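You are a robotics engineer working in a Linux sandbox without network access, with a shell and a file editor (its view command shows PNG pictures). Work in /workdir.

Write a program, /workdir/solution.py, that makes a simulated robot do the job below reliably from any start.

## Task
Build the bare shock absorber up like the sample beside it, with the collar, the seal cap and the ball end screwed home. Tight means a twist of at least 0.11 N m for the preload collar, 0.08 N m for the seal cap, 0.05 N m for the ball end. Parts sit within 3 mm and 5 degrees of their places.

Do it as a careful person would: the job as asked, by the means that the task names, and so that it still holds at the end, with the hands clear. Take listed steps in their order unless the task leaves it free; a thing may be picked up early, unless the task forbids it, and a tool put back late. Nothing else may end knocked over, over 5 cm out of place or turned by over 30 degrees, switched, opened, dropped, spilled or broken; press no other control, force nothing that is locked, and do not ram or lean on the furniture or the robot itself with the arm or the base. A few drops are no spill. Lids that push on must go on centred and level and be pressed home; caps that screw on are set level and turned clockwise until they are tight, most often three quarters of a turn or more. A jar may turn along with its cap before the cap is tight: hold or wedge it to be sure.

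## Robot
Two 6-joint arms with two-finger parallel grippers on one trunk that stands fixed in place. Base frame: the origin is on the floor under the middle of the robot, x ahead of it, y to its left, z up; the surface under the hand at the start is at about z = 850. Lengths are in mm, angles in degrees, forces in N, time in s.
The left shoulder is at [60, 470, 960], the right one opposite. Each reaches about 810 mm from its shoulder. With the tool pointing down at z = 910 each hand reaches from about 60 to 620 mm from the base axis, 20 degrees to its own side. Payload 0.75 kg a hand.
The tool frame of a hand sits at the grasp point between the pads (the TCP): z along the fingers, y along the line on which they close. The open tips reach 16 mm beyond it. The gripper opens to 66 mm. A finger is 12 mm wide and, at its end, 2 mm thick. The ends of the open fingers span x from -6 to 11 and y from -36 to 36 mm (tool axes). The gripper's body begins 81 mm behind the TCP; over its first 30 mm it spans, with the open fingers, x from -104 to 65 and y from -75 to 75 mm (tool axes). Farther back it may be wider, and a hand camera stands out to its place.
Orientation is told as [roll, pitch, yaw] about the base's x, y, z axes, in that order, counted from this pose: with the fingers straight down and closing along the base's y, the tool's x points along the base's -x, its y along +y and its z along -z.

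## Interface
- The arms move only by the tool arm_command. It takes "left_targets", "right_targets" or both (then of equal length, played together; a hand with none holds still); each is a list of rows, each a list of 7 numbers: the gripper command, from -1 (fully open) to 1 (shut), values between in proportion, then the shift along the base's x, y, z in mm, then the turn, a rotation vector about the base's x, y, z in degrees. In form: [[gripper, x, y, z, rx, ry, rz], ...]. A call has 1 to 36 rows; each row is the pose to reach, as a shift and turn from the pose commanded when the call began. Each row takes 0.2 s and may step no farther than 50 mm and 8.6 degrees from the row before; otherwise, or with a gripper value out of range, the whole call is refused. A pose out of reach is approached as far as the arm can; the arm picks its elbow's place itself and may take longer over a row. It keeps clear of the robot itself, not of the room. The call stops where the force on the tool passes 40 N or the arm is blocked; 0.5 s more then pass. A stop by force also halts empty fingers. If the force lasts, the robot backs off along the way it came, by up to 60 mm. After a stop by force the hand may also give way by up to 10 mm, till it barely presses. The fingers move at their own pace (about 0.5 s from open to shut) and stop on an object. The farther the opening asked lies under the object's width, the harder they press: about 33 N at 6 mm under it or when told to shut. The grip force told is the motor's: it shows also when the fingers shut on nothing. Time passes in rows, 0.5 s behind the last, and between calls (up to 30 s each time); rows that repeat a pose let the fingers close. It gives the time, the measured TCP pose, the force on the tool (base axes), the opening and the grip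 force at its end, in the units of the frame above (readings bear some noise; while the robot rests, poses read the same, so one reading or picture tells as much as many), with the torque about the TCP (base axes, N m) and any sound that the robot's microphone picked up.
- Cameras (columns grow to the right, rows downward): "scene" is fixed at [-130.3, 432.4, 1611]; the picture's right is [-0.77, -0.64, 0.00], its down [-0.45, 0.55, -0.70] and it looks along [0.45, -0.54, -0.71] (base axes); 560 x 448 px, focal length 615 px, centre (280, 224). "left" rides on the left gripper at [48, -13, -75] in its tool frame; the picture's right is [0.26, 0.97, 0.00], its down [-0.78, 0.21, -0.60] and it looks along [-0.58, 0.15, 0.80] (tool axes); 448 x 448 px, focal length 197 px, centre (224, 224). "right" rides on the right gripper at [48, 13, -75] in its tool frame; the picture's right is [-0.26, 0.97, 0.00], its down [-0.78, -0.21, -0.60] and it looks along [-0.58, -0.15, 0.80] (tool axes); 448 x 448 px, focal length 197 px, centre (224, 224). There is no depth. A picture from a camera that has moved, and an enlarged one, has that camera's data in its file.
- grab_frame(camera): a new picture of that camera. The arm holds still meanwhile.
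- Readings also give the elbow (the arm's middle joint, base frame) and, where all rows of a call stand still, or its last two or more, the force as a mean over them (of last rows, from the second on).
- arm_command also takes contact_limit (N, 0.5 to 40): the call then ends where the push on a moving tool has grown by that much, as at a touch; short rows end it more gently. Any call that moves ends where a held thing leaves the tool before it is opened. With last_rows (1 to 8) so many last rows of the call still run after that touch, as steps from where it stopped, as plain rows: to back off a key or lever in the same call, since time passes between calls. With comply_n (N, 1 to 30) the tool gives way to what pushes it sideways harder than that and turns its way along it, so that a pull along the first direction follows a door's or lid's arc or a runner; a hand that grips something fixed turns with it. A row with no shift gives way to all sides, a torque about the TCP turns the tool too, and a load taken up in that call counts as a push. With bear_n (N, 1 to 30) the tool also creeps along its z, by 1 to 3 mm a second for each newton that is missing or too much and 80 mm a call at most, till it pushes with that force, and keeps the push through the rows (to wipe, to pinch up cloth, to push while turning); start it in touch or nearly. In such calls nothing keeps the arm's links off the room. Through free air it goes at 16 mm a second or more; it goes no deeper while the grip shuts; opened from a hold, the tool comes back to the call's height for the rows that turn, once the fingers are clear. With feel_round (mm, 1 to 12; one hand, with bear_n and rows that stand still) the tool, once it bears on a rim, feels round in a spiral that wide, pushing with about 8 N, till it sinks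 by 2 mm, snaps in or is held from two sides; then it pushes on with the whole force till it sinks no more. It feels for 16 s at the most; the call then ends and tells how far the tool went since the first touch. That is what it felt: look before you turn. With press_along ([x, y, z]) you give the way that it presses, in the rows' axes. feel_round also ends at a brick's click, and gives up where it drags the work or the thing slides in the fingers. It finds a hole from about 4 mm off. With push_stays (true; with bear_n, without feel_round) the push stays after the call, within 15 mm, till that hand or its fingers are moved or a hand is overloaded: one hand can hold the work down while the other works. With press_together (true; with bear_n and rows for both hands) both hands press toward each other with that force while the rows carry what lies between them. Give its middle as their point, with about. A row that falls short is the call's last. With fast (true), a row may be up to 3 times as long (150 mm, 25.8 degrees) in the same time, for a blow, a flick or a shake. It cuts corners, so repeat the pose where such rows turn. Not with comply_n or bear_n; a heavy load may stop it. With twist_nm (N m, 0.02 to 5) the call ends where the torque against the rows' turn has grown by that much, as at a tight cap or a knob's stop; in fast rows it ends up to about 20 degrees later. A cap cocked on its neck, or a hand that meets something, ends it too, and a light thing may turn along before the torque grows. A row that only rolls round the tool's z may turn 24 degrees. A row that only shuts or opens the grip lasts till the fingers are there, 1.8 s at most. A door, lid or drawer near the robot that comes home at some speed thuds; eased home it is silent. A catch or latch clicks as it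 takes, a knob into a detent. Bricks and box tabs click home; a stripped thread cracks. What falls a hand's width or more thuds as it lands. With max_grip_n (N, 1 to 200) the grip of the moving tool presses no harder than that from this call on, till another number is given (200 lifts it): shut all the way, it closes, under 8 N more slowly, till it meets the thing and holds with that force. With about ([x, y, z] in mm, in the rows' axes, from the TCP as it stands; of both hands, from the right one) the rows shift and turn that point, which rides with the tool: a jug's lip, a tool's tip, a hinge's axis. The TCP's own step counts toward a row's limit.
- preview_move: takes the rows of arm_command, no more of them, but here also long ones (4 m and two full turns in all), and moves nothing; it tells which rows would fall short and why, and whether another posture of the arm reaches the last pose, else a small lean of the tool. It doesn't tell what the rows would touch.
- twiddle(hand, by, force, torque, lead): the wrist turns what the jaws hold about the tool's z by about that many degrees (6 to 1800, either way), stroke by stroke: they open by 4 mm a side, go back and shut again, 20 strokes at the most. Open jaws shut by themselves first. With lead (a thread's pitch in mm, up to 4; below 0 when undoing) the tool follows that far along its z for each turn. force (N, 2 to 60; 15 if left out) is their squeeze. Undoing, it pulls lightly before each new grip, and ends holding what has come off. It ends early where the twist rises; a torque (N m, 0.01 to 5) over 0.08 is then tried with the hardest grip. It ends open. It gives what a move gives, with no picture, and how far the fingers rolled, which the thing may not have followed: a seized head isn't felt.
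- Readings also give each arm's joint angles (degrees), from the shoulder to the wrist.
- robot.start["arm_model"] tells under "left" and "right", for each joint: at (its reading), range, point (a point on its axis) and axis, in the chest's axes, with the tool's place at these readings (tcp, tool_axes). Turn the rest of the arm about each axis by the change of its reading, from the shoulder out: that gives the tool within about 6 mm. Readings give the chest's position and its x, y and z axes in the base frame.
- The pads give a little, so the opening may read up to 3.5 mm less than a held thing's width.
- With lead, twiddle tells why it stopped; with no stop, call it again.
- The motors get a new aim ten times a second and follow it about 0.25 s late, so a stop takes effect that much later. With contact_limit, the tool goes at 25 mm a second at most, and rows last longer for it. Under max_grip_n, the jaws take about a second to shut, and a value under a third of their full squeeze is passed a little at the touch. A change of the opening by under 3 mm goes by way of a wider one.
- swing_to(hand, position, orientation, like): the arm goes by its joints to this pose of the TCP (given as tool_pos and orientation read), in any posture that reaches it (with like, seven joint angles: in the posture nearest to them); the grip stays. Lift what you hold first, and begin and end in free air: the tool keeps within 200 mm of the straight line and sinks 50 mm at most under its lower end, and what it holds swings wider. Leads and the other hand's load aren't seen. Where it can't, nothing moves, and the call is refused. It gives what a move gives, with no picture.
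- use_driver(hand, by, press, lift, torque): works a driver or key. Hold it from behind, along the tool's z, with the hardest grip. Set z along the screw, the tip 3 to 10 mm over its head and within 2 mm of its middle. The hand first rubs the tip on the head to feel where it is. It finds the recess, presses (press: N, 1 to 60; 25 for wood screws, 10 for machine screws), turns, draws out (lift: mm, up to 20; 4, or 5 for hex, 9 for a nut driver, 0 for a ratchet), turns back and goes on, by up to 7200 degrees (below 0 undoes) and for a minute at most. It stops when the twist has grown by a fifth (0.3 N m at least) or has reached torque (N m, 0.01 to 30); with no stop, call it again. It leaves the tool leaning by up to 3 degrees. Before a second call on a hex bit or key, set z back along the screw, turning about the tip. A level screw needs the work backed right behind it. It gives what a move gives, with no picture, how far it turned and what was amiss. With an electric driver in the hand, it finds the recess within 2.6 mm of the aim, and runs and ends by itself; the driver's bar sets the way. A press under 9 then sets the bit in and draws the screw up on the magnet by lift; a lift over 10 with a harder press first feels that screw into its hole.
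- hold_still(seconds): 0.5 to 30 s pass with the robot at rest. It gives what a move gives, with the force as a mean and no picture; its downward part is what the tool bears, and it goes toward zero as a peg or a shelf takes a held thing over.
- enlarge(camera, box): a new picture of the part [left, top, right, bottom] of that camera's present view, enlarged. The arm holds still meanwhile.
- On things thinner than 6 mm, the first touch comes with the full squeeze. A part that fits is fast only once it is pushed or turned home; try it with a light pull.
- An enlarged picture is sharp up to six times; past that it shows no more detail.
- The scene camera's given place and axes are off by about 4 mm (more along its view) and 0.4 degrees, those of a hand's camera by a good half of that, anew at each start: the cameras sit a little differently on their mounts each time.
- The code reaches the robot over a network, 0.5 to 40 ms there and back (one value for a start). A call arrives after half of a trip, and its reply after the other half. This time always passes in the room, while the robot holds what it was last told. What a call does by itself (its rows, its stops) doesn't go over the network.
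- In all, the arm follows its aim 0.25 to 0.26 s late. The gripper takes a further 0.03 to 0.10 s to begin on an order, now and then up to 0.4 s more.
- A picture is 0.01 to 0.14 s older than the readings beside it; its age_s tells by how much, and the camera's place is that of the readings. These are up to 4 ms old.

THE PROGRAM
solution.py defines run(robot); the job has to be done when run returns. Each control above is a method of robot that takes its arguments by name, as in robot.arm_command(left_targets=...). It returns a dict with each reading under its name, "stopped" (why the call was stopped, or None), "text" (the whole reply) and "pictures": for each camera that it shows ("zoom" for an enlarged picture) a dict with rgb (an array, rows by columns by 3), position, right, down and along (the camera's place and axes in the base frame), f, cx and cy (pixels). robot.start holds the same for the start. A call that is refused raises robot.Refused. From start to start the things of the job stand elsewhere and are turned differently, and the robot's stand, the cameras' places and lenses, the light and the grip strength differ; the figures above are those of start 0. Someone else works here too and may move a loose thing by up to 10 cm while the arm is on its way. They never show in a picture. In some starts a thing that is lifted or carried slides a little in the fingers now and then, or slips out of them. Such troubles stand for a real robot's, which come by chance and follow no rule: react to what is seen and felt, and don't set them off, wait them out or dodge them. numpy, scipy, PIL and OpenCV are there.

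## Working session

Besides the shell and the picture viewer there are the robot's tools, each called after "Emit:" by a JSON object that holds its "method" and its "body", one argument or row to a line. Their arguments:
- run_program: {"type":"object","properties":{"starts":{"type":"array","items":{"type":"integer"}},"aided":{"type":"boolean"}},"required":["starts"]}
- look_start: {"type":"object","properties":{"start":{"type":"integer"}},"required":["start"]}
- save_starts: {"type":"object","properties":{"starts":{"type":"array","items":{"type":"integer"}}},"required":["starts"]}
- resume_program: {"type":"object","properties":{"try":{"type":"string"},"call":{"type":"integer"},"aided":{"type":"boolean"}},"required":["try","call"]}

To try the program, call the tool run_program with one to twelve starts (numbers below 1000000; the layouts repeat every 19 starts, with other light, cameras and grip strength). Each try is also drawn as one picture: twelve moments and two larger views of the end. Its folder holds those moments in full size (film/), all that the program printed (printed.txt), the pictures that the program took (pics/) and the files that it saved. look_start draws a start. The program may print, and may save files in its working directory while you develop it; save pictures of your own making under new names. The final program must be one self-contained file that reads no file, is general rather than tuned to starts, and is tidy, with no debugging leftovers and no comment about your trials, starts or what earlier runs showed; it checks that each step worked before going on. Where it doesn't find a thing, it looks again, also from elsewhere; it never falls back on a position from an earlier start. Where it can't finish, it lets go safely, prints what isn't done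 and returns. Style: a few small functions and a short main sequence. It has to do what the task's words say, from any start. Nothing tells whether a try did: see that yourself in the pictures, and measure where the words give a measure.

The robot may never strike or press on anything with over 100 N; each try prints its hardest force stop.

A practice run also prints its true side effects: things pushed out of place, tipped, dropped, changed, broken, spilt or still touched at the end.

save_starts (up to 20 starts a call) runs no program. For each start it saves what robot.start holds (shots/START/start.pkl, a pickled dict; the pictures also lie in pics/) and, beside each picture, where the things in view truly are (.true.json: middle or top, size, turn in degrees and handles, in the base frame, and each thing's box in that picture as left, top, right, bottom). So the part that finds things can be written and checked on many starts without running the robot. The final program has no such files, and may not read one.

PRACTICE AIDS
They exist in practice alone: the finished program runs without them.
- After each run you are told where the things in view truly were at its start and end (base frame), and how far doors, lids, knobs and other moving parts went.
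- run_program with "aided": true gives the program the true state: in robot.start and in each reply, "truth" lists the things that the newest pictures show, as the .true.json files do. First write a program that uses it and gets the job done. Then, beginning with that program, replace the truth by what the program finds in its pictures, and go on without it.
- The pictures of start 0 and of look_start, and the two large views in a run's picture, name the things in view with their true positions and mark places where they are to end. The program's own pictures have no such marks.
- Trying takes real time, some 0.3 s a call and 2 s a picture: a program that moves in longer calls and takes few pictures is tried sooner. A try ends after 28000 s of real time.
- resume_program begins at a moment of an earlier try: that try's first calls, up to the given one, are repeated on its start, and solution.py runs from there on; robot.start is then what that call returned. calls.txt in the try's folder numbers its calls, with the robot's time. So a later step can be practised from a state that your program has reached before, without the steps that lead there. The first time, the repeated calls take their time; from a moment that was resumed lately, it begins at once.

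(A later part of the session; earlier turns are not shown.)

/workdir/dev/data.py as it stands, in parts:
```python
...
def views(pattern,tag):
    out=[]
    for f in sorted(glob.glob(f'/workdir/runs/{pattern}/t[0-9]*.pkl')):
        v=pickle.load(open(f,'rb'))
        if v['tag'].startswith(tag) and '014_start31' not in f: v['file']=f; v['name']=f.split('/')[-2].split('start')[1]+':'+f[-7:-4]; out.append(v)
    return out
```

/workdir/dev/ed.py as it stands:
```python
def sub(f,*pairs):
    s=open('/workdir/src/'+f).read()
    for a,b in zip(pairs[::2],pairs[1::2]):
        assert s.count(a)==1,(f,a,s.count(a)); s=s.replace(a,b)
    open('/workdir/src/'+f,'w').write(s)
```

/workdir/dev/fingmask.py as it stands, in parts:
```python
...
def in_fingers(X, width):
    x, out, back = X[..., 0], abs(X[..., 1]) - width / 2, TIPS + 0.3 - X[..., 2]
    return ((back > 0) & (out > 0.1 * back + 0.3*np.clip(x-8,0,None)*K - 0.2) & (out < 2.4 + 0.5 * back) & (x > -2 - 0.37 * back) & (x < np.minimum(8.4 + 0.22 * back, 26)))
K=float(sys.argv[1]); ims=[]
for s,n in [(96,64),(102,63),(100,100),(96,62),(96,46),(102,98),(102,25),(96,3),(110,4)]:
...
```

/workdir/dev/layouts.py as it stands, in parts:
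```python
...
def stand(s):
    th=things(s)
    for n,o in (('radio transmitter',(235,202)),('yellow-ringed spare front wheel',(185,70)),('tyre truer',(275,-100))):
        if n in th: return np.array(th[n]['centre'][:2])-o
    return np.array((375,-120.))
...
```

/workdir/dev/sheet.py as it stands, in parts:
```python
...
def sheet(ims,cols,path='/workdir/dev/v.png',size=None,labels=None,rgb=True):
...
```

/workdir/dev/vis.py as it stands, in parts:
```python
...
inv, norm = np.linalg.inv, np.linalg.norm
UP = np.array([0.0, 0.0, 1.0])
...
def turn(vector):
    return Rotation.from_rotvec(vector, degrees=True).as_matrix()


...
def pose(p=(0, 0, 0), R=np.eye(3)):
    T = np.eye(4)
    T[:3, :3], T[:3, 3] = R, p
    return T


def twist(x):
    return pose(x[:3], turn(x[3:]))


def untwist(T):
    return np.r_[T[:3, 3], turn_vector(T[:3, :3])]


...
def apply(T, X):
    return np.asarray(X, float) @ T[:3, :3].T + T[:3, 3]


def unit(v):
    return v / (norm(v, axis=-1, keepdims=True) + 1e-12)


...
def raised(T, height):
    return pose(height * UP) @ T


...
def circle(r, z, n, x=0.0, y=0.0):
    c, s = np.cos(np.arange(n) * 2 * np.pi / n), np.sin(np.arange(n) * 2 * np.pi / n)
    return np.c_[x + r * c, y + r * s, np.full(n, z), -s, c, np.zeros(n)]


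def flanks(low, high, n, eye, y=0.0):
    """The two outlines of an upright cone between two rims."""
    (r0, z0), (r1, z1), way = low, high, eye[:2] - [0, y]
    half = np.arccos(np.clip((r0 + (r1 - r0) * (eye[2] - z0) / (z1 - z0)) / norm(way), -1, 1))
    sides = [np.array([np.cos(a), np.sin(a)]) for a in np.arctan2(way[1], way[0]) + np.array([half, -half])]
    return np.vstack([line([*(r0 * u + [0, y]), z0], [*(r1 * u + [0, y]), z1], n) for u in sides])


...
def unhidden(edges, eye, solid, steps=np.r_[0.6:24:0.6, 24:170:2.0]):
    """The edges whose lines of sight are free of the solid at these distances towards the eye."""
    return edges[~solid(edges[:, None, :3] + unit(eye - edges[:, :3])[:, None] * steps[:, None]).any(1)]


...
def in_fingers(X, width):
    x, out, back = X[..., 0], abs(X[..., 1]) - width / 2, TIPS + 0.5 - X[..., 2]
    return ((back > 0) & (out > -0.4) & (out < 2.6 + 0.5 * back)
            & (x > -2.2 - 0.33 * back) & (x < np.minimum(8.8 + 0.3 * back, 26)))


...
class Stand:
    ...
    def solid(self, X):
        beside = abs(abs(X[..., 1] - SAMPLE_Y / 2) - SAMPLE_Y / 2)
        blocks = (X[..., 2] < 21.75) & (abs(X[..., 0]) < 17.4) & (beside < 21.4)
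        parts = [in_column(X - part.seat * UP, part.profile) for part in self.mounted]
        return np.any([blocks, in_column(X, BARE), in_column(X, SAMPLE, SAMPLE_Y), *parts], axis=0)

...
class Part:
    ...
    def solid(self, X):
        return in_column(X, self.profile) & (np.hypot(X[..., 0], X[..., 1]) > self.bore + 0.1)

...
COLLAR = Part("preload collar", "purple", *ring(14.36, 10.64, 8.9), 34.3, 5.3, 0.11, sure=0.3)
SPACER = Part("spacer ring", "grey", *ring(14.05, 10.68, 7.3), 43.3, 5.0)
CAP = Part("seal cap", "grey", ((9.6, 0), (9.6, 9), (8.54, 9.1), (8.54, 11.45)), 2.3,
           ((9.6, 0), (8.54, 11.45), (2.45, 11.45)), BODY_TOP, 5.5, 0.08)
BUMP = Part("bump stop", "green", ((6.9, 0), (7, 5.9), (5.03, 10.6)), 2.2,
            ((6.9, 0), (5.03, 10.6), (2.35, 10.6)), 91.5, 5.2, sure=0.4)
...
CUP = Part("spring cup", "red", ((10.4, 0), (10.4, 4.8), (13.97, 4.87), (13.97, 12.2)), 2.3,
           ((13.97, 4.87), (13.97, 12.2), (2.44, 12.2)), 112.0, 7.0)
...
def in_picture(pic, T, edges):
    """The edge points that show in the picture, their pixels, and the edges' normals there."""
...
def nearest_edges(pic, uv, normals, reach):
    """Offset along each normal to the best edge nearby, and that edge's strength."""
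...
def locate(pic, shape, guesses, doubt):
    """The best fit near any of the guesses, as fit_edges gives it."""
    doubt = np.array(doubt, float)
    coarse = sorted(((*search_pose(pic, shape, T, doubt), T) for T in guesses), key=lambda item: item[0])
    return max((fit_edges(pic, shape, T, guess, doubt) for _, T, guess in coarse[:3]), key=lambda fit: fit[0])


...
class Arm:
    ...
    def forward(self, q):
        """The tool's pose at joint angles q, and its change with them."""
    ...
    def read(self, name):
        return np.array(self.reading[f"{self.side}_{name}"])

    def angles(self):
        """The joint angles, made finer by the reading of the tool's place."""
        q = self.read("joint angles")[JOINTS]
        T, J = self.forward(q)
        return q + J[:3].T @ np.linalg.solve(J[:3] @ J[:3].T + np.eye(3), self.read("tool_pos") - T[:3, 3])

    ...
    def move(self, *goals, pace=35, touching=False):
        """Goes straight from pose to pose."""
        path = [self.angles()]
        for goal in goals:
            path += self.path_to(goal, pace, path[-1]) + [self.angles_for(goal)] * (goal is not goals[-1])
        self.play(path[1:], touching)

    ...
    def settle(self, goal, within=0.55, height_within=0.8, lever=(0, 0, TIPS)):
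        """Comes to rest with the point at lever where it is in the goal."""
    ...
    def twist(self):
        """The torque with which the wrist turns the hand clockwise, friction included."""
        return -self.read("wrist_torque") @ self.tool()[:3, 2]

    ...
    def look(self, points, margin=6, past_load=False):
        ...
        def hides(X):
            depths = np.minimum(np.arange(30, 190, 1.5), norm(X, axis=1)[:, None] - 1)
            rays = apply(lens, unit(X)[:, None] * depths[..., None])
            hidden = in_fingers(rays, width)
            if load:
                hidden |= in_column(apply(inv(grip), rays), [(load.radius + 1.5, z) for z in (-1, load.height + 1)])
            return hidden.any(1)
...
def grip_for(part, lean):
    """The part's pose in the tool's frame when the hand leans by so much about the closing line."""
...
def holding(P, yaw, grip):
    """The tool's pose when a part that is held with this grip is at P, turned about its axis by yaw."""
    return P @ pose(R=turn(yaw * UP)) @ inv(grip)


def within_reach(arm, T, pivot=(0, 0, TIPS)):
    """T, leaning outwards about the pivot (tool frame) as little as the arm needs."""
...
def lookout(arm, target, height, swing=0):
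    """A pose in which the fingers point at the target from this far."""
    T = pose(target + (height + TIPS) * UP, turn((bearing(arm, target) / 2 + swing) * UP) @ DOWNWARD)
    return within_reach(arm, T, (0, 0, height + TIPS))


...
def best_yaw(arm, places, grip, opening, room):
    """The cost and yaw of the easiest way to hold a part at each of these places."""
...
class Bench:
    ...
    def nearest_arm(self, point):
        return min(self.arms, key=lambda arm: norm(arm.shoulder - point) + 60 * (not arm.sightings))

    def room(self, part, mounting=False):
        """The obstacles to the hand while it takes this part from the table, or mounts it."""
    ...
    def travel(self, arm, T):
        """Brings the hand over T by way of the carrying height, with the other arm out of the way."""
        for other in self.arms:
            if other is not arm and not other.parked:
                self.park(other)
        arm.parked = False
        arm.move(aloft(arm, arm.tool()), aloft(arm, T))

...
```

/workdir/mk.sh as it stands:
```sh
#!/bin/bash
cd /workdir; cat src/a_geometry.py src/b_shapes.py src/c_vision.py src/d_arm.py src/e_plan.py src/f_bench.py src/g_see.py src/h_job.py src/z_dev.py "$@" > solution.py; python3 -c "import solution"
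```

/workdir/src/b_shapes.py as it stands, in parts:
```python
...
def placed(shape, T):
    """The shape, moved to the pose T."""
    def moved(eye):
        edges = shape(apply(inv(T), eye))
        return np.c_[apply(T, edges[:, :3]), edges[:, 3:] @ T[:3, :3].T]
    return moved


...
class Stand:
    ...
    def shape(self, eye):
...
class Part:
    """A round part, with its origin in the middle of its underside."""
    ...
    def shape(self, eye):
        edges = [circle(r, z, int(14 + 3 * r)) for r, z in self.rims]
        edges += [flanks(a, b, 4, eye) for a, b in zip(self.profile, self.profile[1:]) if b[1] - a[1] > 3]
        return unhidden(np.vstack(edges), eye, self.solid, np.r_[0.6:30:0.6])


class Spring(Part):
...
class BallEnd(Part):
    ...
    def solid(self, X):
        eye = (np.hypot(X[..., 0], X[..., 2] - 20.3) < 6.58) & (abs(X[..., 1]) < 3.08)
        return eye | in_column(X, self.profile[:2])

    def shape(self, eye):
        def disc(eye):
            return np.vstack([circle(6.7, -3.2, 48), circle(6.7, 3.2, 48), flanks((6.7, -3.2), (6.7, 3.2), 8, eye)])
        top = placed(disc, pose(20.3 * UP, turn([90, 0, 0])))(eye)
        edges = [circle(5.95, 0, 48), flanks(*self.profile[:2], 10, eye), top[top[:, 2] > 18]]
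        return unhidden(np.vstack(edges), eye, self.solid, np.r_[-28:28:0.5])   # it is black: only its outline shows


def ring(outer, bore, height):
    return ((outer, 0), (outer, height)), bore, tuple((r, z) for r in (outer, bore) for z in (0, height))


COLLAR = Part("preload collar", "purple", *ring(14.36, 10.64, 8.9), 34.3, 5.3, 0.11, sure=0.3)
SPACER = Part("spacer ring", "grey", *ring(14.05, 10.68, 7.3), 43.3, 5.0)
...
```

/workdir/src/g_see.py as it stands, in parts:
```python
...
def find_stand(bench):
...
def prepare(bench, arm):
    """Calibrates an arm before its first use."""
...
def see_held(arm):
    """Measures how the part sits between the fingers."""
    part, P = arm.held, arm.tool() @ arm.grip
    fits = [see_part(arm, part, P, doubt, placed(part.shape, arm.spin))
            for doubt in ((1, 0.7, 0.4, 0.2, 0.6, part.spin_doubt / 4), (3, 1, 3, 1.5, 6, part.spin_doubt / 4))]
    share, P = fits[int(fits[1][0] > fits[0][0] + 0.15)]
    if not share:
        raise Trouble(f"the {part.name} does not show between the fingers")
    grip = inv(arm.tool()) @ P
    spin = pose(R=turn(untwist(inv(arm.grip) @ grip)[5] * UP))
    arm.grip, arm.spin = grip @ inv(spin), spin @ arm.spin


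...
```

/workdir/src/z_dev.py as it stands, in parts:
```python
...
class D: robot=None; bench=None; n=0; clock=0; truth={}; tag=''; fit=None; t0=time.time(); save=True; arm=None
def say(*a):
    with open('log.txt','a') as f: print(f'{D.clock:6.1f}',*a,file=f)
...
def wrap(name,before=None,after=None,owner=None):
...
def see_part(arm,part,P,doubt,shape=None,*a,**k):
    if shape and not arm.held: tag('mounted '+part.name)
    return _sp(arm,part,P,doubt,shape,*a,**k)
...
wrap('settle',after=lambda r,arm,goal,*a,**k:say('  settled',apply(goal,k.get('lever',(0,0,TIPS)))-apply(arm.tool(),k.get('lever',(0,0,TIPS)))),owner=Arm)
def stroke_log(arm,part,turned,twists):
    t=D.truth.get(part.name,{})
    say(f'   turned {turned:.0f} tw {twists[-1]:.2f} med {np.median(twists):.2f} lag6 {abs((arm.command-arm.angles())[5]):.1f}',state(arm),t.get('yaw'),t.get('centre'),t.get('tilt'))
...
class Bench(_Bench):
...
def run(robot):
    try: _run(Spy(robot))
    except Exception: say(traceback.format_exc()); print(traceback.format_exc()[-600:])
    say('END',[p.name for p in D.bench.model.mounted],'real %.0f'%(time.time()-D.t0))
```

View /workdir/dev/v.png

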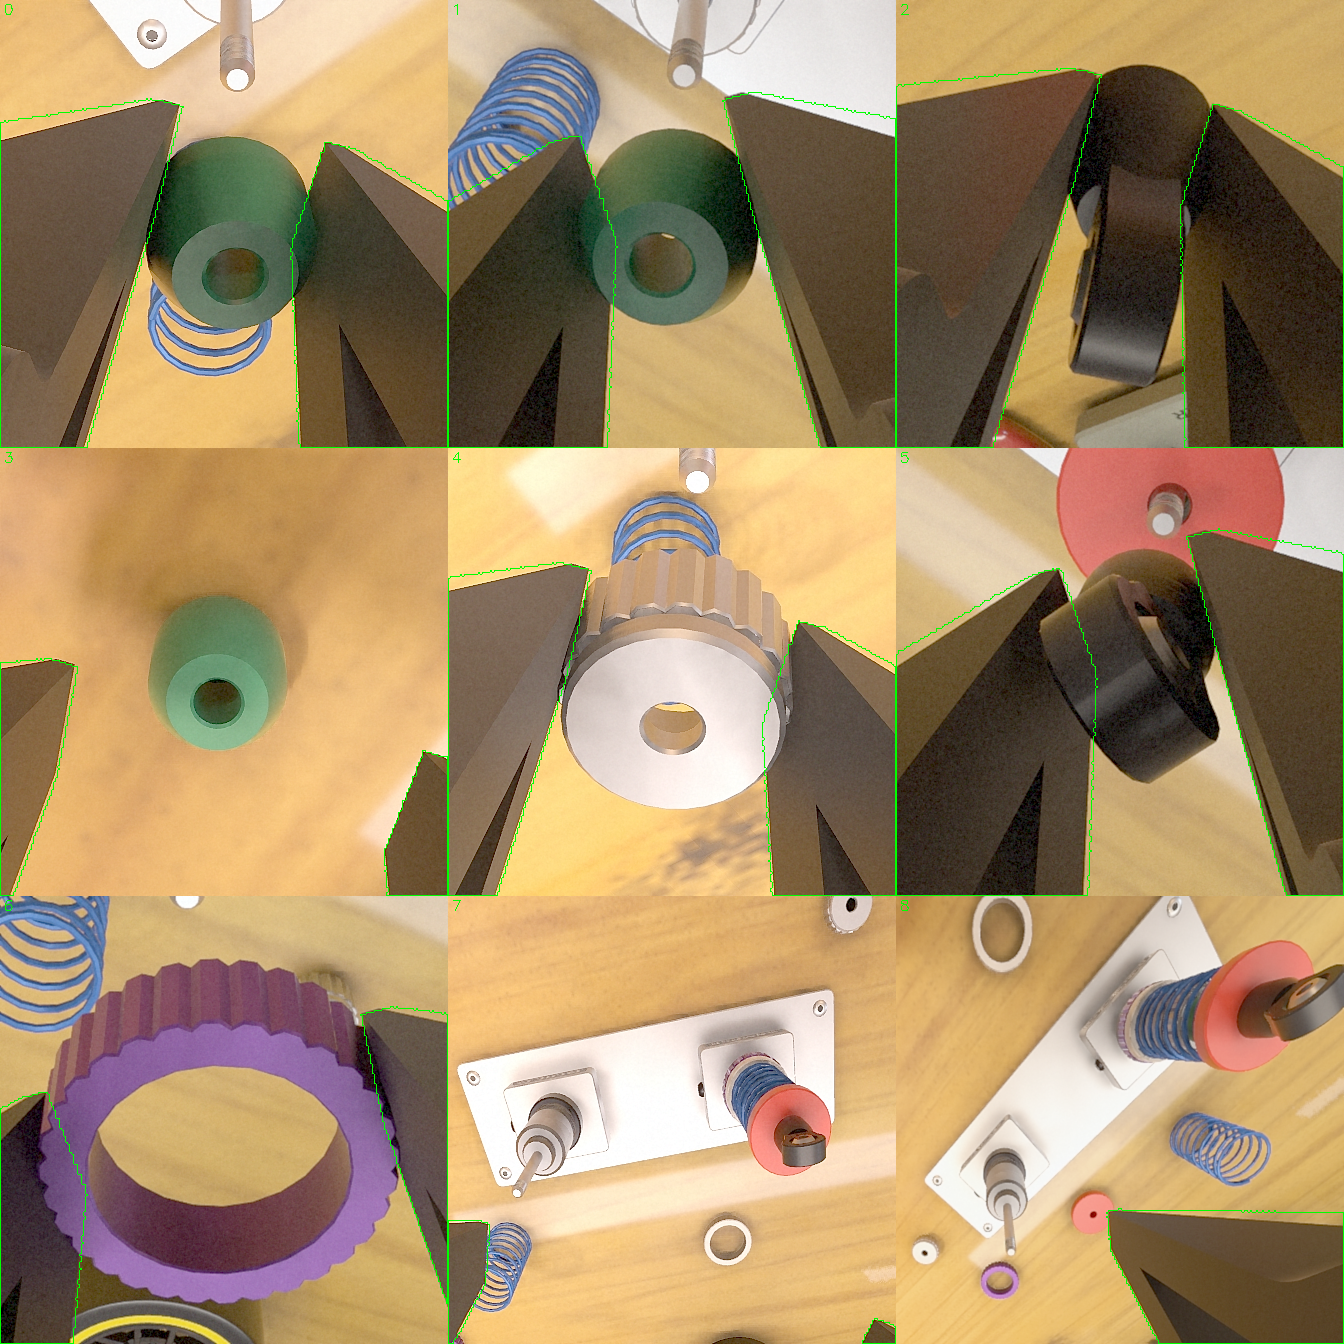

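```bash
cd /workdir && python3 - <<'EOF'
import sys; sys.path.insert(0,'dev')
from ed import sub
sub('b_shapes.py','''TIPS + 0.5 - X[..., 2]
    return ((back > 0) & (out > -0.4) & (out < 2.6 + 0.5 * back)
            & (x > -2.2 - 0.33 * back) & (x < np.minimum(8.8 + 0.3 * back, 26)))''','''TIPS + 0.3 - X[..., 2]
    return ((back > 0) & (out > 0.1 * back - 0.2) & (out < 2.4 + 0.5 * back)
            & (x > -2 - 0.37 * back) & (x < np.minimum(8.4 + 0.22 * back, 26)))''')
sub('d_arm.py','''            depths = np.minimum(np.arange(30, 190, 1.5), norm(X, axis=1)[:, None] - 1)
            rays = apply(lens, unit(X)[:, None] * depths[..., None])
''','''            rays = apply(lens, unit(X)[:, None] * np.arange(30, 170, 1.0)[:, None])
''')
EOF
cat > mkvis.sh <<'EOF'
cd /workdir; cat src/a_geometry.py src/b_shapes.py src/c_vision.py src/d_arm.py src/e_plan.py src/f_bench.py src/g_see.py src/h_job.py > dev/vis.py
EOF
bash mkvis.sh; cat >> dev/data.py <<'EOF'
def add_hides(v):
    import vis, numpy as np
    lens,width=v['lens'],v['width']
    v['pic']['hides']=lambda X: vis.in_fingers(vis.apply(lens,vis.unit(X)[:,None]*np.arange(30,170,1.)[:,None]),width).any(1)
EOF
cat > dev/fit3.py <<'EOF'
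from data import *; from vis import *; from dataclasses import replace
np.set_printoptions(precision=2,suppress=True,linewidth=220)
def first_held(pattern,name):
    seen=set(); out=[]
    for v in views(pattern,'held '+name):
        k=v['file'].split('/')[-2]
        if k not in seen: seen.add(k); out.append(v)
    return out
def refit(part,rims,pattern,zs):
    V=[v for v in views(pattern,'table '+part.name) if v['share']>.4]+first_held(pattern,part.name); rims=np.array(rims,float); r0=rims.copy()
    for v in V: add_hides(v); v['E']=v['guesses'][0]
    for it,mm in enumerate((.8,.6,.5,.4,.4,.35,.35,.35)):
        n=len(V); rows=[]; rhs=[]; lab=[]; P=np.zeros((6*n+rims.size,)*2); b=np.zeros(len(P))
        for i,v in enumerate(V):
            T,pic=v['T'],v['pic']; eye=inv(T)[:3,3]
            for j,(r,z) in enumerate(rims):
                e=unhidden(circle(r,z,200),eye,lambda X:part.solid(X*[1.02,1.02,1]) ,np.r_[1.:30:.5])
                if not len(e): continue
                X,uv,nn=in_picture(pic,T,e)
                if len(X)<3: continue
                C=apply(T,X); px=pic['f']/np.median(C[:,2]); off,st=nearest_edges(pic,uv,nn,max(1.8,mm*px))
                sl=(np.c_[nn,-(nn*C[:,:2]).sum(1)/C[:,2]]*pic['f']/C[:,2:])@T[:3,:3]
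                A=np.zeros((len(X),len(P))); A[:,6*i:6*i+6]=np.c_[sl,np.radians(np.cross(X,sl))]
                A[:,6*n+2*j]=(sl[:,:2]*unit(X[:,:2])).sum(1); A[:,6*n+2*j+1]=sl[:,2]
                ok=st>2.5; rows.append(A[ok]/px/(.4*mm)); rhs.append(off[ok]/px/(.4*mm)); lab+=[j]*ok.sum()
            d=1/np.array([5,5,.5,.3,.3,.1])**2; P[6*i:6*i+6,6*i:6*i+6]=np.diag(d); b[6*i:6*i+6]=d*untwist(inv(T)@v['E'])
        d=1/np.array([[.5,s] for s in zs]).ravel()**2; P[6*n:,6*n:]=np.diag(d); b[6*n:]=d*(r0-rims).ravel()
        A,r=np.vstack(rows),np.concatenate(rhs); x=np.zeros(len(P)); lab=np.array(lab)
        for _ in range(6):
            W=A.T*.1/(1+(r-A@x)**2)**2; x=np.linalg.solve(W@A+P,W@r+b)
        rims+=x[6*n:].reshape(-1,2)
        for i,v in enumerate(V): v['T']=v['T']@twist(x[6*i:6*i+6])
    print(part.name,[(*rims[j].round(2).tolist(),'%d%%'%(100*(abs(r-A@x)[lab==j]<1).mean()),int((lab==j).sum())) for j in range(len(rims))])
    print('    dz',np.array([untwist(inv(v['E'])@v['T'])[2] for v in V]))
if __name__=='__main__':
    p=sys.argv[1]
    refit(SPACER,SPACER.rims,p,(.02,.02,.02,.02))
    refit(COLLAR,COLLAR.rims,p,(.02,.3,.02,.3))
    refit(CAP,[(9.75,0),(8.54,11.45),(2.45,11.45),(9.0,11),(9.0,9)],p,(.02,.3,.3,.5,.5))
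    refit(BUMP,[(6.9,0),(5.03,10.6),(2.6,10.6),(2.2,10.2),(7,5.9)],p,(.02,.3,.3,.5,1))
    refit(CUP,CUP.rims,p,(.3,.3,.3))
EOF
cd dev; python3 fit3.py '016*'
```

```text
spacer ring [(14.07, 0.0, '94%', 721), (14.1, 7.28, '97%', 1391), (10.77, -0.0, '98%', 654), (10.72, 7.32, '98%', 1600)]
    dz [-0.44 -0.08  0.06 -0.43 -0.12  0.59  0.61  0.07]
preload collar [(14.73, -0.0, '67%', 692), (14.55, 9.02, '69%', 1370), (10.71, 0.0, '98%', 596), (10.88, 9.04, '90%', 1600)]
    dz [ 0.05 -0.2  -0.43 -0.29  0.57  0.66  0.3   0.11]
seal cap [(9.7, 0.0, '75%', 732), (8.6, 11.47, '99%', 1491), (2.68, 11.49, '98%', 1598), (9.07, 10.83, '85%', 1463), (9.13, 8.97, '83%', 953)]
    dz [-0.7   0.11 -0.04 -0.5  -0.2   0.57  0.54  0.52]
bump stop [(7.09, -0.0, '78%', 696), (5.09, 10.68, '97%', 1469), (2.68, 10.75, '89%', 1600), (2.38, 10.35, '93%', 1596), (7.2, 6.23, '76%', 836)]
    dz [-0.33  0.04 -0.61 -0.12  0.05  0.59  0.31  0.47]
spring cup [(13.98, 5.03, '95%', 796), (13.97, 12.01, '98%', 1594), (2.45, 12.21, '97%', 1800)]
    dz [-0.44  0.69  0.05  0.3  -0.53 -0.31  0.08  0.52 -0.39]
```

```bash
cd /workdir && python3 - <<'EOF'
s=open('src/b_shapes.py').read()
i=s.index('COLLAR = Part(')
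s=s[:i]+'''COLLAR = Part("preload collar", "purple", *ring(14.63, 10.8, 9.0), 34.2, 5.3, 0.11, sure=0.3)
SPACER = Part("spacer ring", "grey", *ring(14.09, 10.74, 7.3), 43.3, 5.0)
CAP = Part("seal cap", "grey", ((9.7, 0), (9.7, 8.6), (9.07, 9), (9.07, 10.83), (8.6, 11.47)), 2.3,
           ((9.7, 0), (9.07, 10.83), (8.6, 11.47), (2.68, 11.47)), 80.5, 5.5, 0.08)
BUMP = Part("bump stop", "green", ((7.09, 0), (7.2, 6.2), (5.09, 10.7)), 2.3,
            ((7.09, 0), (7.2, 6.2), (5.09, 10.7), (2.68, 10.7), (2.38, 10.35)), 92.0, 5.2, sure=0.4)
SPRING = Spring("shock spring", "blue", ((12.45, 0), (12.45, 65.2)), 10.9, (), 51.0, 48.0, sure=0.25)
CUP = Part("spring cup", "red", ((10.4, 0), (10.4, 4.9), (13.97, 5), (13.97, 12.1)), 2.3,
           ((13.97, 5), (13.97, 12), (2.45, 12.2)), 112.0, 7.0)
BALL = BallEnd("ball end", "black", ((5.95, 0), (5.95, 12), (6.7, 21), (4, 27)), 2.1, (), 124.4, 7.0, 0.05)
PARTS = (COLLAR, SPACER, CAP, BUMP, SPRING, CUP, BALL)


'''
open('src/b_shapes.py','w').write(s)
EOF
bash mkvis.sh; cat > dev/test_held.py <<'EOF'
from fit3 import *; from sheet import sheet
ims=[]
for part in PARTS:
    print(part.name)
    for v in first_held(sys.argv[1],part.name):
        add_hides(v); shape=placed(part.shape,v['spin']); out=[]
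        for doubt in ((1, 0.7, 0.4, 0.2, 0.6, part.spin_doubt / 4), (3, 1, 3, 1.5, 6, part.spin_doubt / 4)):
            share,T,H=locate(v['pic'],shape,v['guesses'],doubt); out+=['%.2f'%share,untwist(inv(v['guesses'][0])@T)]
            if doubt[0]==1 and part in (BALL,BUMP,SPRING):
                im=(255*(v['pic']['rgb']/255)**.6).astype(np.uint8)
                for a,b in in_picture(v['pic'],T,shape(inv(T)[:3,3]))[1]: im[int(b):int(b)+2,int(a):int(a)+2]=(255,0,0)
                ims.append(im)
        print('  ',v['name'],*out)
sheet(ims,4,path='/workdir/dev/v.png',size=(380,380))
EOF
cd dev; python3 test_held.py '016*'
```

```text
preload collar
   100:024 0.64 [ 0.48 -0.14  0.46  0.09  0.03 -0.  ] 0.73 [-0.33 -0.25  0.97  0.5   0.29  0.  ]
   102:025 0.62 [ 0.62 -0.43  0.29  0.05  0.11  0.  ] 0.77 [-0.48 -0.15  1.69  0.3   1.18  0.  ]
   110:019 0.57 [ 0.36 -0.34  0.06 -0.   -0.03 -0.  ] 0.73 [-0.04 -0.18  1.04  0.49  0.73 -0.  ]
   96:020 0.66 [ 0.87  0.18 -0.05  0.   -0.06 -0.  ] 0.70 [ 0.69  0.08  0.52 -0.   -0.45  0.  ]
spacer ring
   100:039 0.96 [ 0.19 -0.11 -0.18 -0.01 -0.07 -0.  ] 0.97 [ 0.22 -0.1  -0.24 -0.04 -0.16 -0.  ]
   102:038 0.84 [ 0.97 -0.33  0.54  0.01 -0.02  0.  ] 0.86 [ 0.87 -0.31  0.62  0.08  0.09  0.  ]
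   110:033 0.99 [-0.47 -0.31  0.5  -0.01 -0.27  0.  ] 0.99 [-0.49 -0.3   0.58  0.01 -0.29 -0.  ]
   96:036 0.99 [ 1.18  0.2   0.01 -0.01 -0.22 -0.  ] 0.99 [ 1.21  0.2  -0.04 -0.03 -0.36  0.  ]
seal cap
   100:048 0.91 [ 0.57 -0.14 -0.13  0.04  0.2  -0.  ] 0.91 [ 0.65 -0.09 -0.23  0.29  0.24 -0.  ]
   102:048 0.91 [ 0.1  -0.36  0.49 -0.01  0.06 -0.  ] 0.92 [-0.08 -0.31  0.77  0.04  0.24 -0.  ]
   110:045 0.94 [ 0.44 -0.37  0.45  0.02 -0.17 -0.  ] 0.94 [ 0.33 -0.3   0.67  0.25 -0.2  -0.  ]
   96:046 0.81 [ 0.55 -0.18  0.28  0.08 -0.01  0.  ] 0.97 [0.24 0.05 0.69 1.45 0.18 0.  ]
bump stop
   100:062 0.90 [ 0.26 -0.05  0.05  0.    0.12  0.  ] 0.89 [ 0.24 -0.06  0.05 -0.02  0.23  0.  ]
   102:063 0.61 [ 1.11 -1.1   0.28  0.01 -0.09 -0.  ] 0.85 [-0.26 -0.26  3.37  2.22 -0.46 -0.  ]
   110:059 0.68 [ 1.11 -0.62  0.25  0.03  0.12 -0.  ] 0.83 [ 0.7  -0.16  0.96  1.89  0.19 -0.  ]
   96:064 0.66 [ 1.39  0.69  0.27 -0.03 -0.03  0.  ] 0.76 [ 0.71  0.15  1.45 -2.09 -0.2  -0.  ]
shock spring
   100:076 0.63 [-0.08  0.12  1.   -0.18  0.31  0.56] 0.67 [-0.26  0.14  1.3  -0.19  0.17  1.31]
   102:073 0.66 [-0.93 -0.23  0.65  0.31  0.24  0.87] 0.66 [-0.95 -0.14  0.74  0.42  0.19  1.08]
   110:071 0.66 [-0.75 -0.14 -0.59  0.15  0.63  0.45] 0.67 [-0.72 -0.12 -0.69  0.18  0.67 -0.31]
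   96:074 0.41 [-0.65 -0.01 -0.49 -0.03  0.25  0.09] 0.63 [-0.33 -0.01 -2.14 -0.56  0.71  0.83]
spring cup
   100:091 0.98 [-0.39 -0.12 -0.25  0.02  0.23 -0.  ] 0.98 [-0.38 -0.1  -0.28  0.16  0.27  0.  ]
   102:089 1.00 [-0.88 -0.07  0.12 -0.    0.25  0.  ] 1.00 [-0.97 -0.06  0.21 -0.03  0.48 -0.  ]
   110:080 0.96 [-0.03 -0.13  0.47 -0.01 -0.3   0.  ] 0.96 [-0.1  -0.12  0.57 -0.01 -0.26 -0.  ]
   96:083 0.94 [ 0.41  0.04 -0.37 -0.04 -0.19  0.  ] 0.94 [ 0.55  0.01 -0.54 -0.31 -0.53 -0.  ]
ball end
   100:100 0.70 [ 0.33  0.07  0.04 -0.05 -0.12 -0.37] 0.77 [-0.33 -0.09  0.65 -0.33  3.22 -0.4 ]
   102:098 0.40 [-0.26 -0.18  0.04 -0.05  0.11  0.93] 0.72 [-0.4  -0.41  0.48 -1.14  0.28  0.01]
   110:089 0.39 [ 0.47 -0.71  0.12  0.04  0.15 -1.71] 0.55 [-0.27 -0.16  1.12  0.49  0.84  0.2 ]
   96:092 0.46 [ 0.72  0.28  0.23  0.02  0.34 -0.37] 0.68 [ 0.18  0.15  1.4   1.26  1.19 -0.36]
```

View /workdir/dev/v.png

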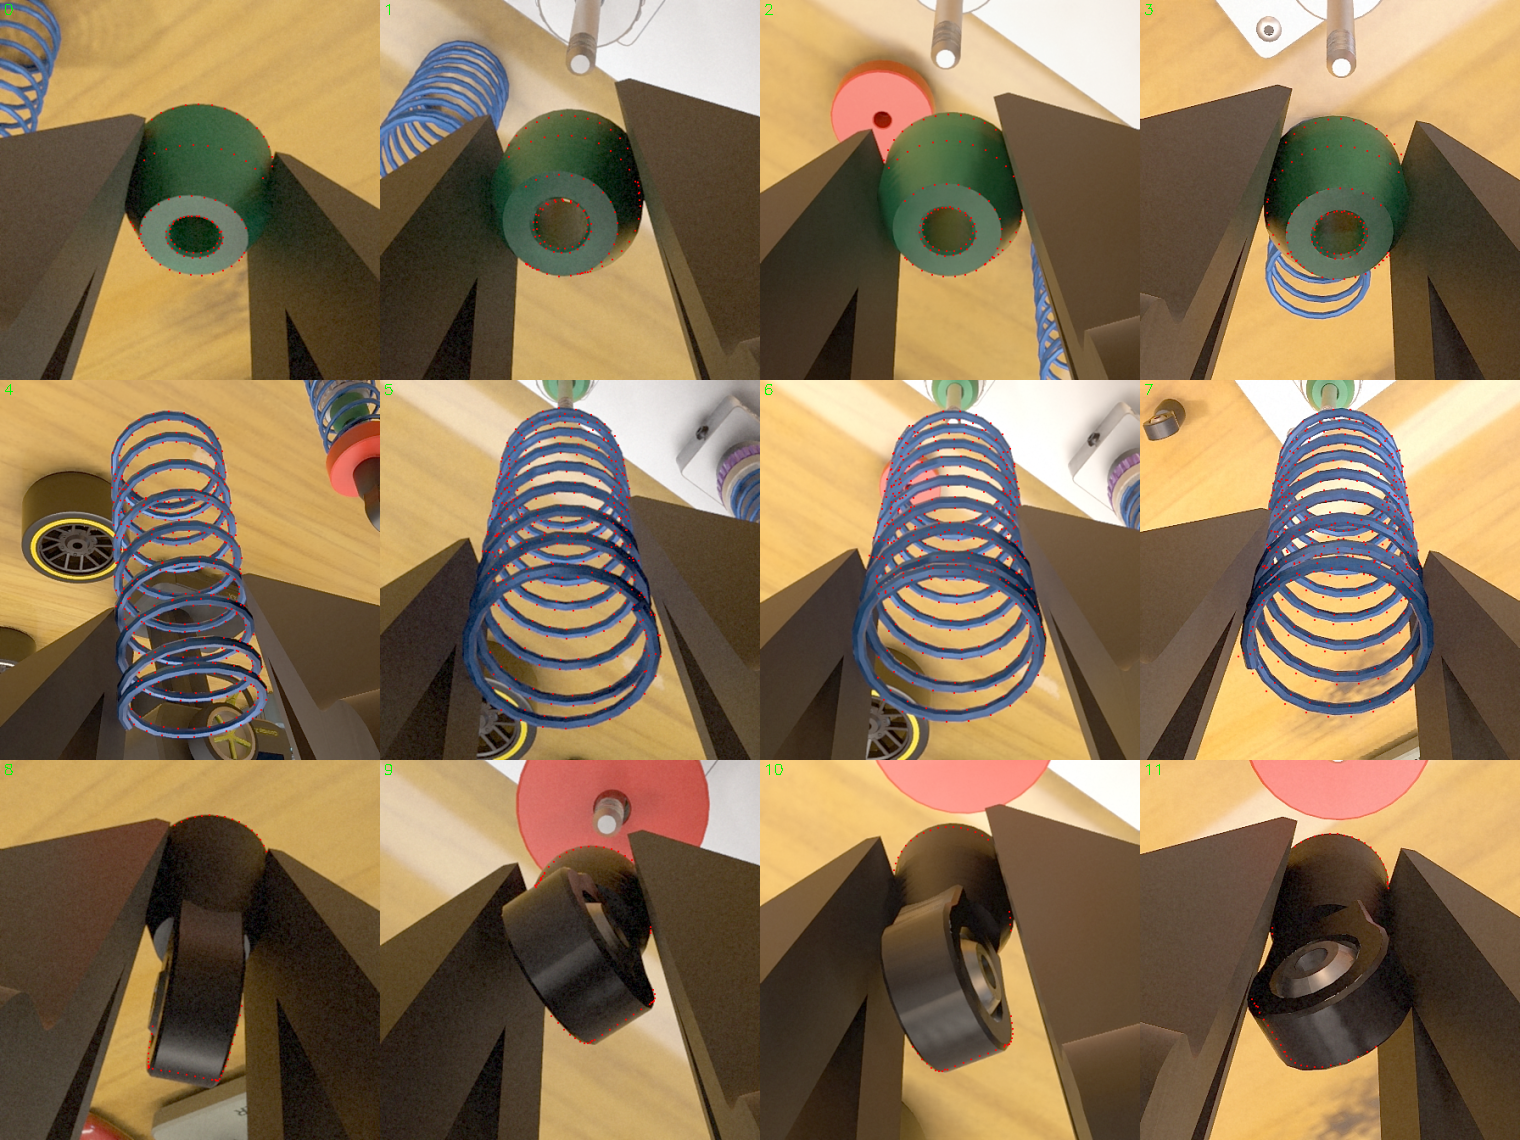

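```bash
cd /workdir/dev && cat > fit4.py <<'EOF'
from fit3 import *
def raw(p,eye):
    rs,rd,h,zc=p
    def disc(eye): return np.vstack([circle(rd,-h,96),circle(rd,h,96),flanks((rd,-h),(rd,h),14,eye)])
    return np.vstack([circle(rs,0,96),flanks((rs,0),(rs,11),16,eye),placed(disc,pose(zc*UP,turn([90,0,0])))(eye)])
def solid(p):
    rs,rd,h,zc=p
    return lambda X:((np.hypot(X[...,0],X[...,2]-zc)<rd-.06)&(abs(X[...,1])<h-.06))|((np.hypot(X[...,0],X[...,1])<rs-.06)&(X[...,2]>.06)&(X[...,2]<12))
V=[v for v in views('016*','table ball')+views('016*','mounted ball')+views('01[56]*','far ball') if v['share']>.66]+first_held('016*','ball')
for v in V:
    add_hides(v); h=v['tag'][:4]=='held'; v['d']=[2,1,1.5,2,3,5] if h else [5,5,.5,.3,.3,10]
    if h: v['T']=locate(v['pic'],placed(BALL.shape,v['spin']),v['guesses'],(3,1,3,1.5,6,2))[1]@v['spin']; v['E']=v['guesses'][0]@v['spin']
    else: v['E']=v['T']
p=np.array([5.95,6.7,3.2,20.3])
for mm in (.8,.6,.5,.4,.4,.35,.35,.35):
    n=len(V); rows=[]; rhs=[]; P=np.zeros((6*n+4,)*2); b=np.zeros(len(P)); lab=[]
    for i,v in enumerate(V):
        T,pic=v['T'],v['pic']; eye=inv(T)[:3,3]; e=raw(p,eye); e=np.c_[e,np.arange(len(e))]
        keep=~solid(p)(e[:,None,:3]+unit(eye-e[:,:3])[:,None]*np.r_[-28:28:.25][:,None]).any(1)&((e[:,2]>18)|(e[:,2]<12)&(e[:,6]<128))&~pic['hides'](apply(T,e[:,:3]))
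        X,uv,nn=in_picture(pic,T,e[keep,:6])
        if len(X)!=keep.sum(): P[6*i:6*i+6,6*i:6*i+6]=np.eye(6); continue
        C=apply(T,X); px=pic['f']/np.median(C[:,2]); off,st=nearest_edges(pic,uv,nn,max(1.8,mm*px))
        sl=(np.c_[nn,-(nn*C[:,:2]).sum(1)/C[:,2]]*pic['f']/C[:,2:])@T[:3,:3]
        A=np.zeros((len(X),len(P))); A[:,6*i:6*i+6]=np.c_[sl,np.radians(np.cross(X,sl))]
        for j in range(4): A[:,6*n+j]=(sl*(raw(p+.01*np.eye(4)[j],eye)[keep,:3]-X)/.01).sum(1)
        ok=st>3; rows.append(A[ok]/px/(.4*mm)); rhs.append(off[ok]/px/(.4*mm))
        d=1/np.array(v['d'])**2.; P[6*i:6*i+6,6*i:6*i+6]=np.diag(d); b[6*i:6*i+6]=d*untwist(inv(T)@v['E'])
    P[6*n:,6*n:]=np.eye(4); A,r=np.vstack(rows),np.concatenate(rhs); x=np.zeros(len(P))
    for _ in range(6): W=A.T*.1/(1+(r-A@x)**2)**2; x=np.linalg.solve(W@A+P,W@r+b)
    p=p+x[6*n:]
    for i,v in enumerate(V): v['T']=v['T']@twist(x[6*i:6*i+6])
    print(p,(abs(r-A@x)<1).mean(),n)
for v in V[-4:]: print(v['name'],untwist(inv(v['guesses'][0])@v['T']@inv(v['spin'])))
from dataclasses import replace
for ro,ri in ((14.63,10.8),(14.75,10.8),(14.85,10.8),(14.75,10.88)):
    c=Part('c','purple',*ring(ro,ri,9.),0,0); out=[]
    for v in first_held('016*','preload'):
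        add_hides(v); s,T,H=locate(v['pic'],c.shape,v['guesses'],(2,.7,2,1.5,3,.1)); out+=['%.2f'%s,untwist(inv(v['guesses'][0])@T)[:3]]
    print(ro,ri,*out)
EOF
python3 fit4.py
```

```text
[ 5.96  6.66  3.05 20.69] 0.9845764854614412 28
[ 5.97  6.68  3.03 20.72] 0.9732390810401413 28
[ 5.97  6.68  3.02 20.72] 0.958470498860471 28
[ 5.97  6.68  3.02 20.71] 0.923700887198986 28
[ 5.97  6.68  3.02 20.71] 0.9219858156028369 28
[ 5.97  6.68  3.02 20.69] 0.8983481575603558 28
[ 5.97  6.69  3.03 20.69] 0.8966742828128966 28
[ 5.97  6.69  3.03 20.69] 0.896551724137931 28
100:100 [-0.22 -0.07  0.72 -0.31  1.29 -1.65]
102:098 [-0.36 -0.43  0.3  -1.24  0.93  0.95]
110:089 [ 0.08 -0.27  0.34  0.76  0.98 -1.68]
96:092 [ 0.45  0.23  0.84  1.09  1.17 -0.68]
14.63 10.8 0.73 [-0.05 -0.16  0.8 ] 0.79 [-0.33 -0.18  1.49] 0.76 [-0.05 -0.16  1.08] 0.66 [ 0.91  0.21 -0.15]
14.75 10.8 0.66 [ 0.06 -0.15  0.74] 0.56 [ 0.1  -0.29  0.9 ] 0.77 [ 0.28 -0.32  0.18] 0.85 [0.81 0.15 0.18]
14.85 10.8 0.62 [ 0.56 -0.03  0.42] 0.65 [ 0.48 -0.38  0.39] 0.77 [ 0.47 -0.39 -0.27] 0.87 [ 0.9   0.21 -0.15]
14.75 10.88 0.77 [-0.05 -0.23  0.79] 0.74 [-0.14 -0.24  1.22] 0.77 [ 0.21 -0.28  0.36] 0.67 [ 0.8   0.18 -0.1 ]
```

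```bash
cd /workdir && python3 - <<'EOF'
import sys; sys.path.insert(0,'dev')
from ed import sub
sub('b_shapes.py','ring(14.63, 10.8, 9.0)','ring(14.8, 10.8, 9.0)',
'X[..., 2] - 20.3) < 6.58) & (abs(X[..., 1]) < 3.08)','X[..., 2] - 20.7) < 6.6) & (abs(X[..., 1]) < 2.95)',
'circle(6.7, -3.2, 48), circle(6.7, 3.2, 48), flanks((6.7, -3.2), (6.7, 3.2), 8, eye)','circle(6.7, -3.03, 64), circle(6.7, 3.03, 64), flanks((6.7, -3.03), (6.7, 3.03), 10, eye)',
'pose(20.3 * UP','pose(20.7 * UP','circle(5.95, 0, 48), flanks(*self.profile[:2], 10, eye)','circle(5.97, 0, 64), flanks(*self.profile[:2], 12, eye)',
'((5.95, 0), (5.95, 12), (6.7, 21), (4, 27))','((5.97, 0), (5.97, 12), (6.7, 21), (4, 27.4))')
sub('g_see.py','''    fits = [see_part(arm, part, P, doubt, placed(part.shape, arm.spin))
            for doubt in ((1, 0.7, 0.4, 0.2, 0.6, part.spin_doubt / 4), (3, 1, 3, 1.5, 6, part.spin_doubt / 4))]
    share, P = fits[int(fits[1][0] > fits[0][0] + 0.15)]
''','''    fits = [see_part(arm, part, P, (*doubt, part.spin_doubt / 4), placed(part.shape, arm.spin))
            for doubt in ((1.5, 0.7, 1.5, 1.5, 2), (4, 1, 4, 2, 10))]
    share, P = fits[int(fits[1][0] > fits[0][0] + 0.1)]
''')
sub('z_dev.py','''def stroke_log(''','''PLAYS=[]
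def before_play(arm,path,touching=False): D.before=arm.angles(); D.cmd=arm.command; D.sag=arm.sag
def after_play(r,arm,path,touching=False):
    PLAYS.append(dict(side=arm.side,before=D.before,cmd0=D.cmd,sag0=D.sag,want=path[-1],prev=path[-2] if len(path)>1 else D.before,n=len(path),cmd=arm.command,q=arm.angles(),touching=touching,settle=D.settle,clock=D.clock,J=arm.forward(arm.angles())[1],held=bool(arm.held)))
D.settle=0; D.count=0
wrap('play',before=before_play,after=after_play,owner=Arm)
def before_settle(*a,**k): D.count+=1; D.settle=D.count
wrap('settle',before=before_settle,after=lambda *a,**k:setattr(D,'settle',0),owner=Arm)
def stroke_log(''',"    say('END',","    pickle.dump(PLAYS,open('plays.pkl','wb'))\n    say('END',")
EOF
cat > src/exp3.py <<'EOF'
def _run(robot):
    D.save=False
    bench=Bench(robot); find_stand(bench); arm=bench.nearest_arm(bench.stand[:3,3]); prepare(bench,arm); rng=np.random.default_rng(0)
    for k in range(16):
        grip=grip_for(CAP,(0,-16,8,-8)[k%4]); z=(150,60)[k//2%2]
        P=raised(bench.stand@pose([-70*(z<100),0,0]),z); cost,yaw=best_yaw(arm,[P],grip,30,bench.room(CAP))
        if cost==np.inf: continue
        at=lambda dz:within_reach(arm,holding(raised(P,dz),yaw,grip),grip[:3,3])
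        arm.opening=30
        bench.travel(arm,lookout(arm,apply(bench.stand,[0,rng.uniform(-100,200),0]),180)); bench.travel(arm,at(0)); arm.move(at(5),pace=12); arm.settle(at(0),lever=grip[:3,3])
EOF
./mk.sh src/exp3.py
```

```text
(no output)
```

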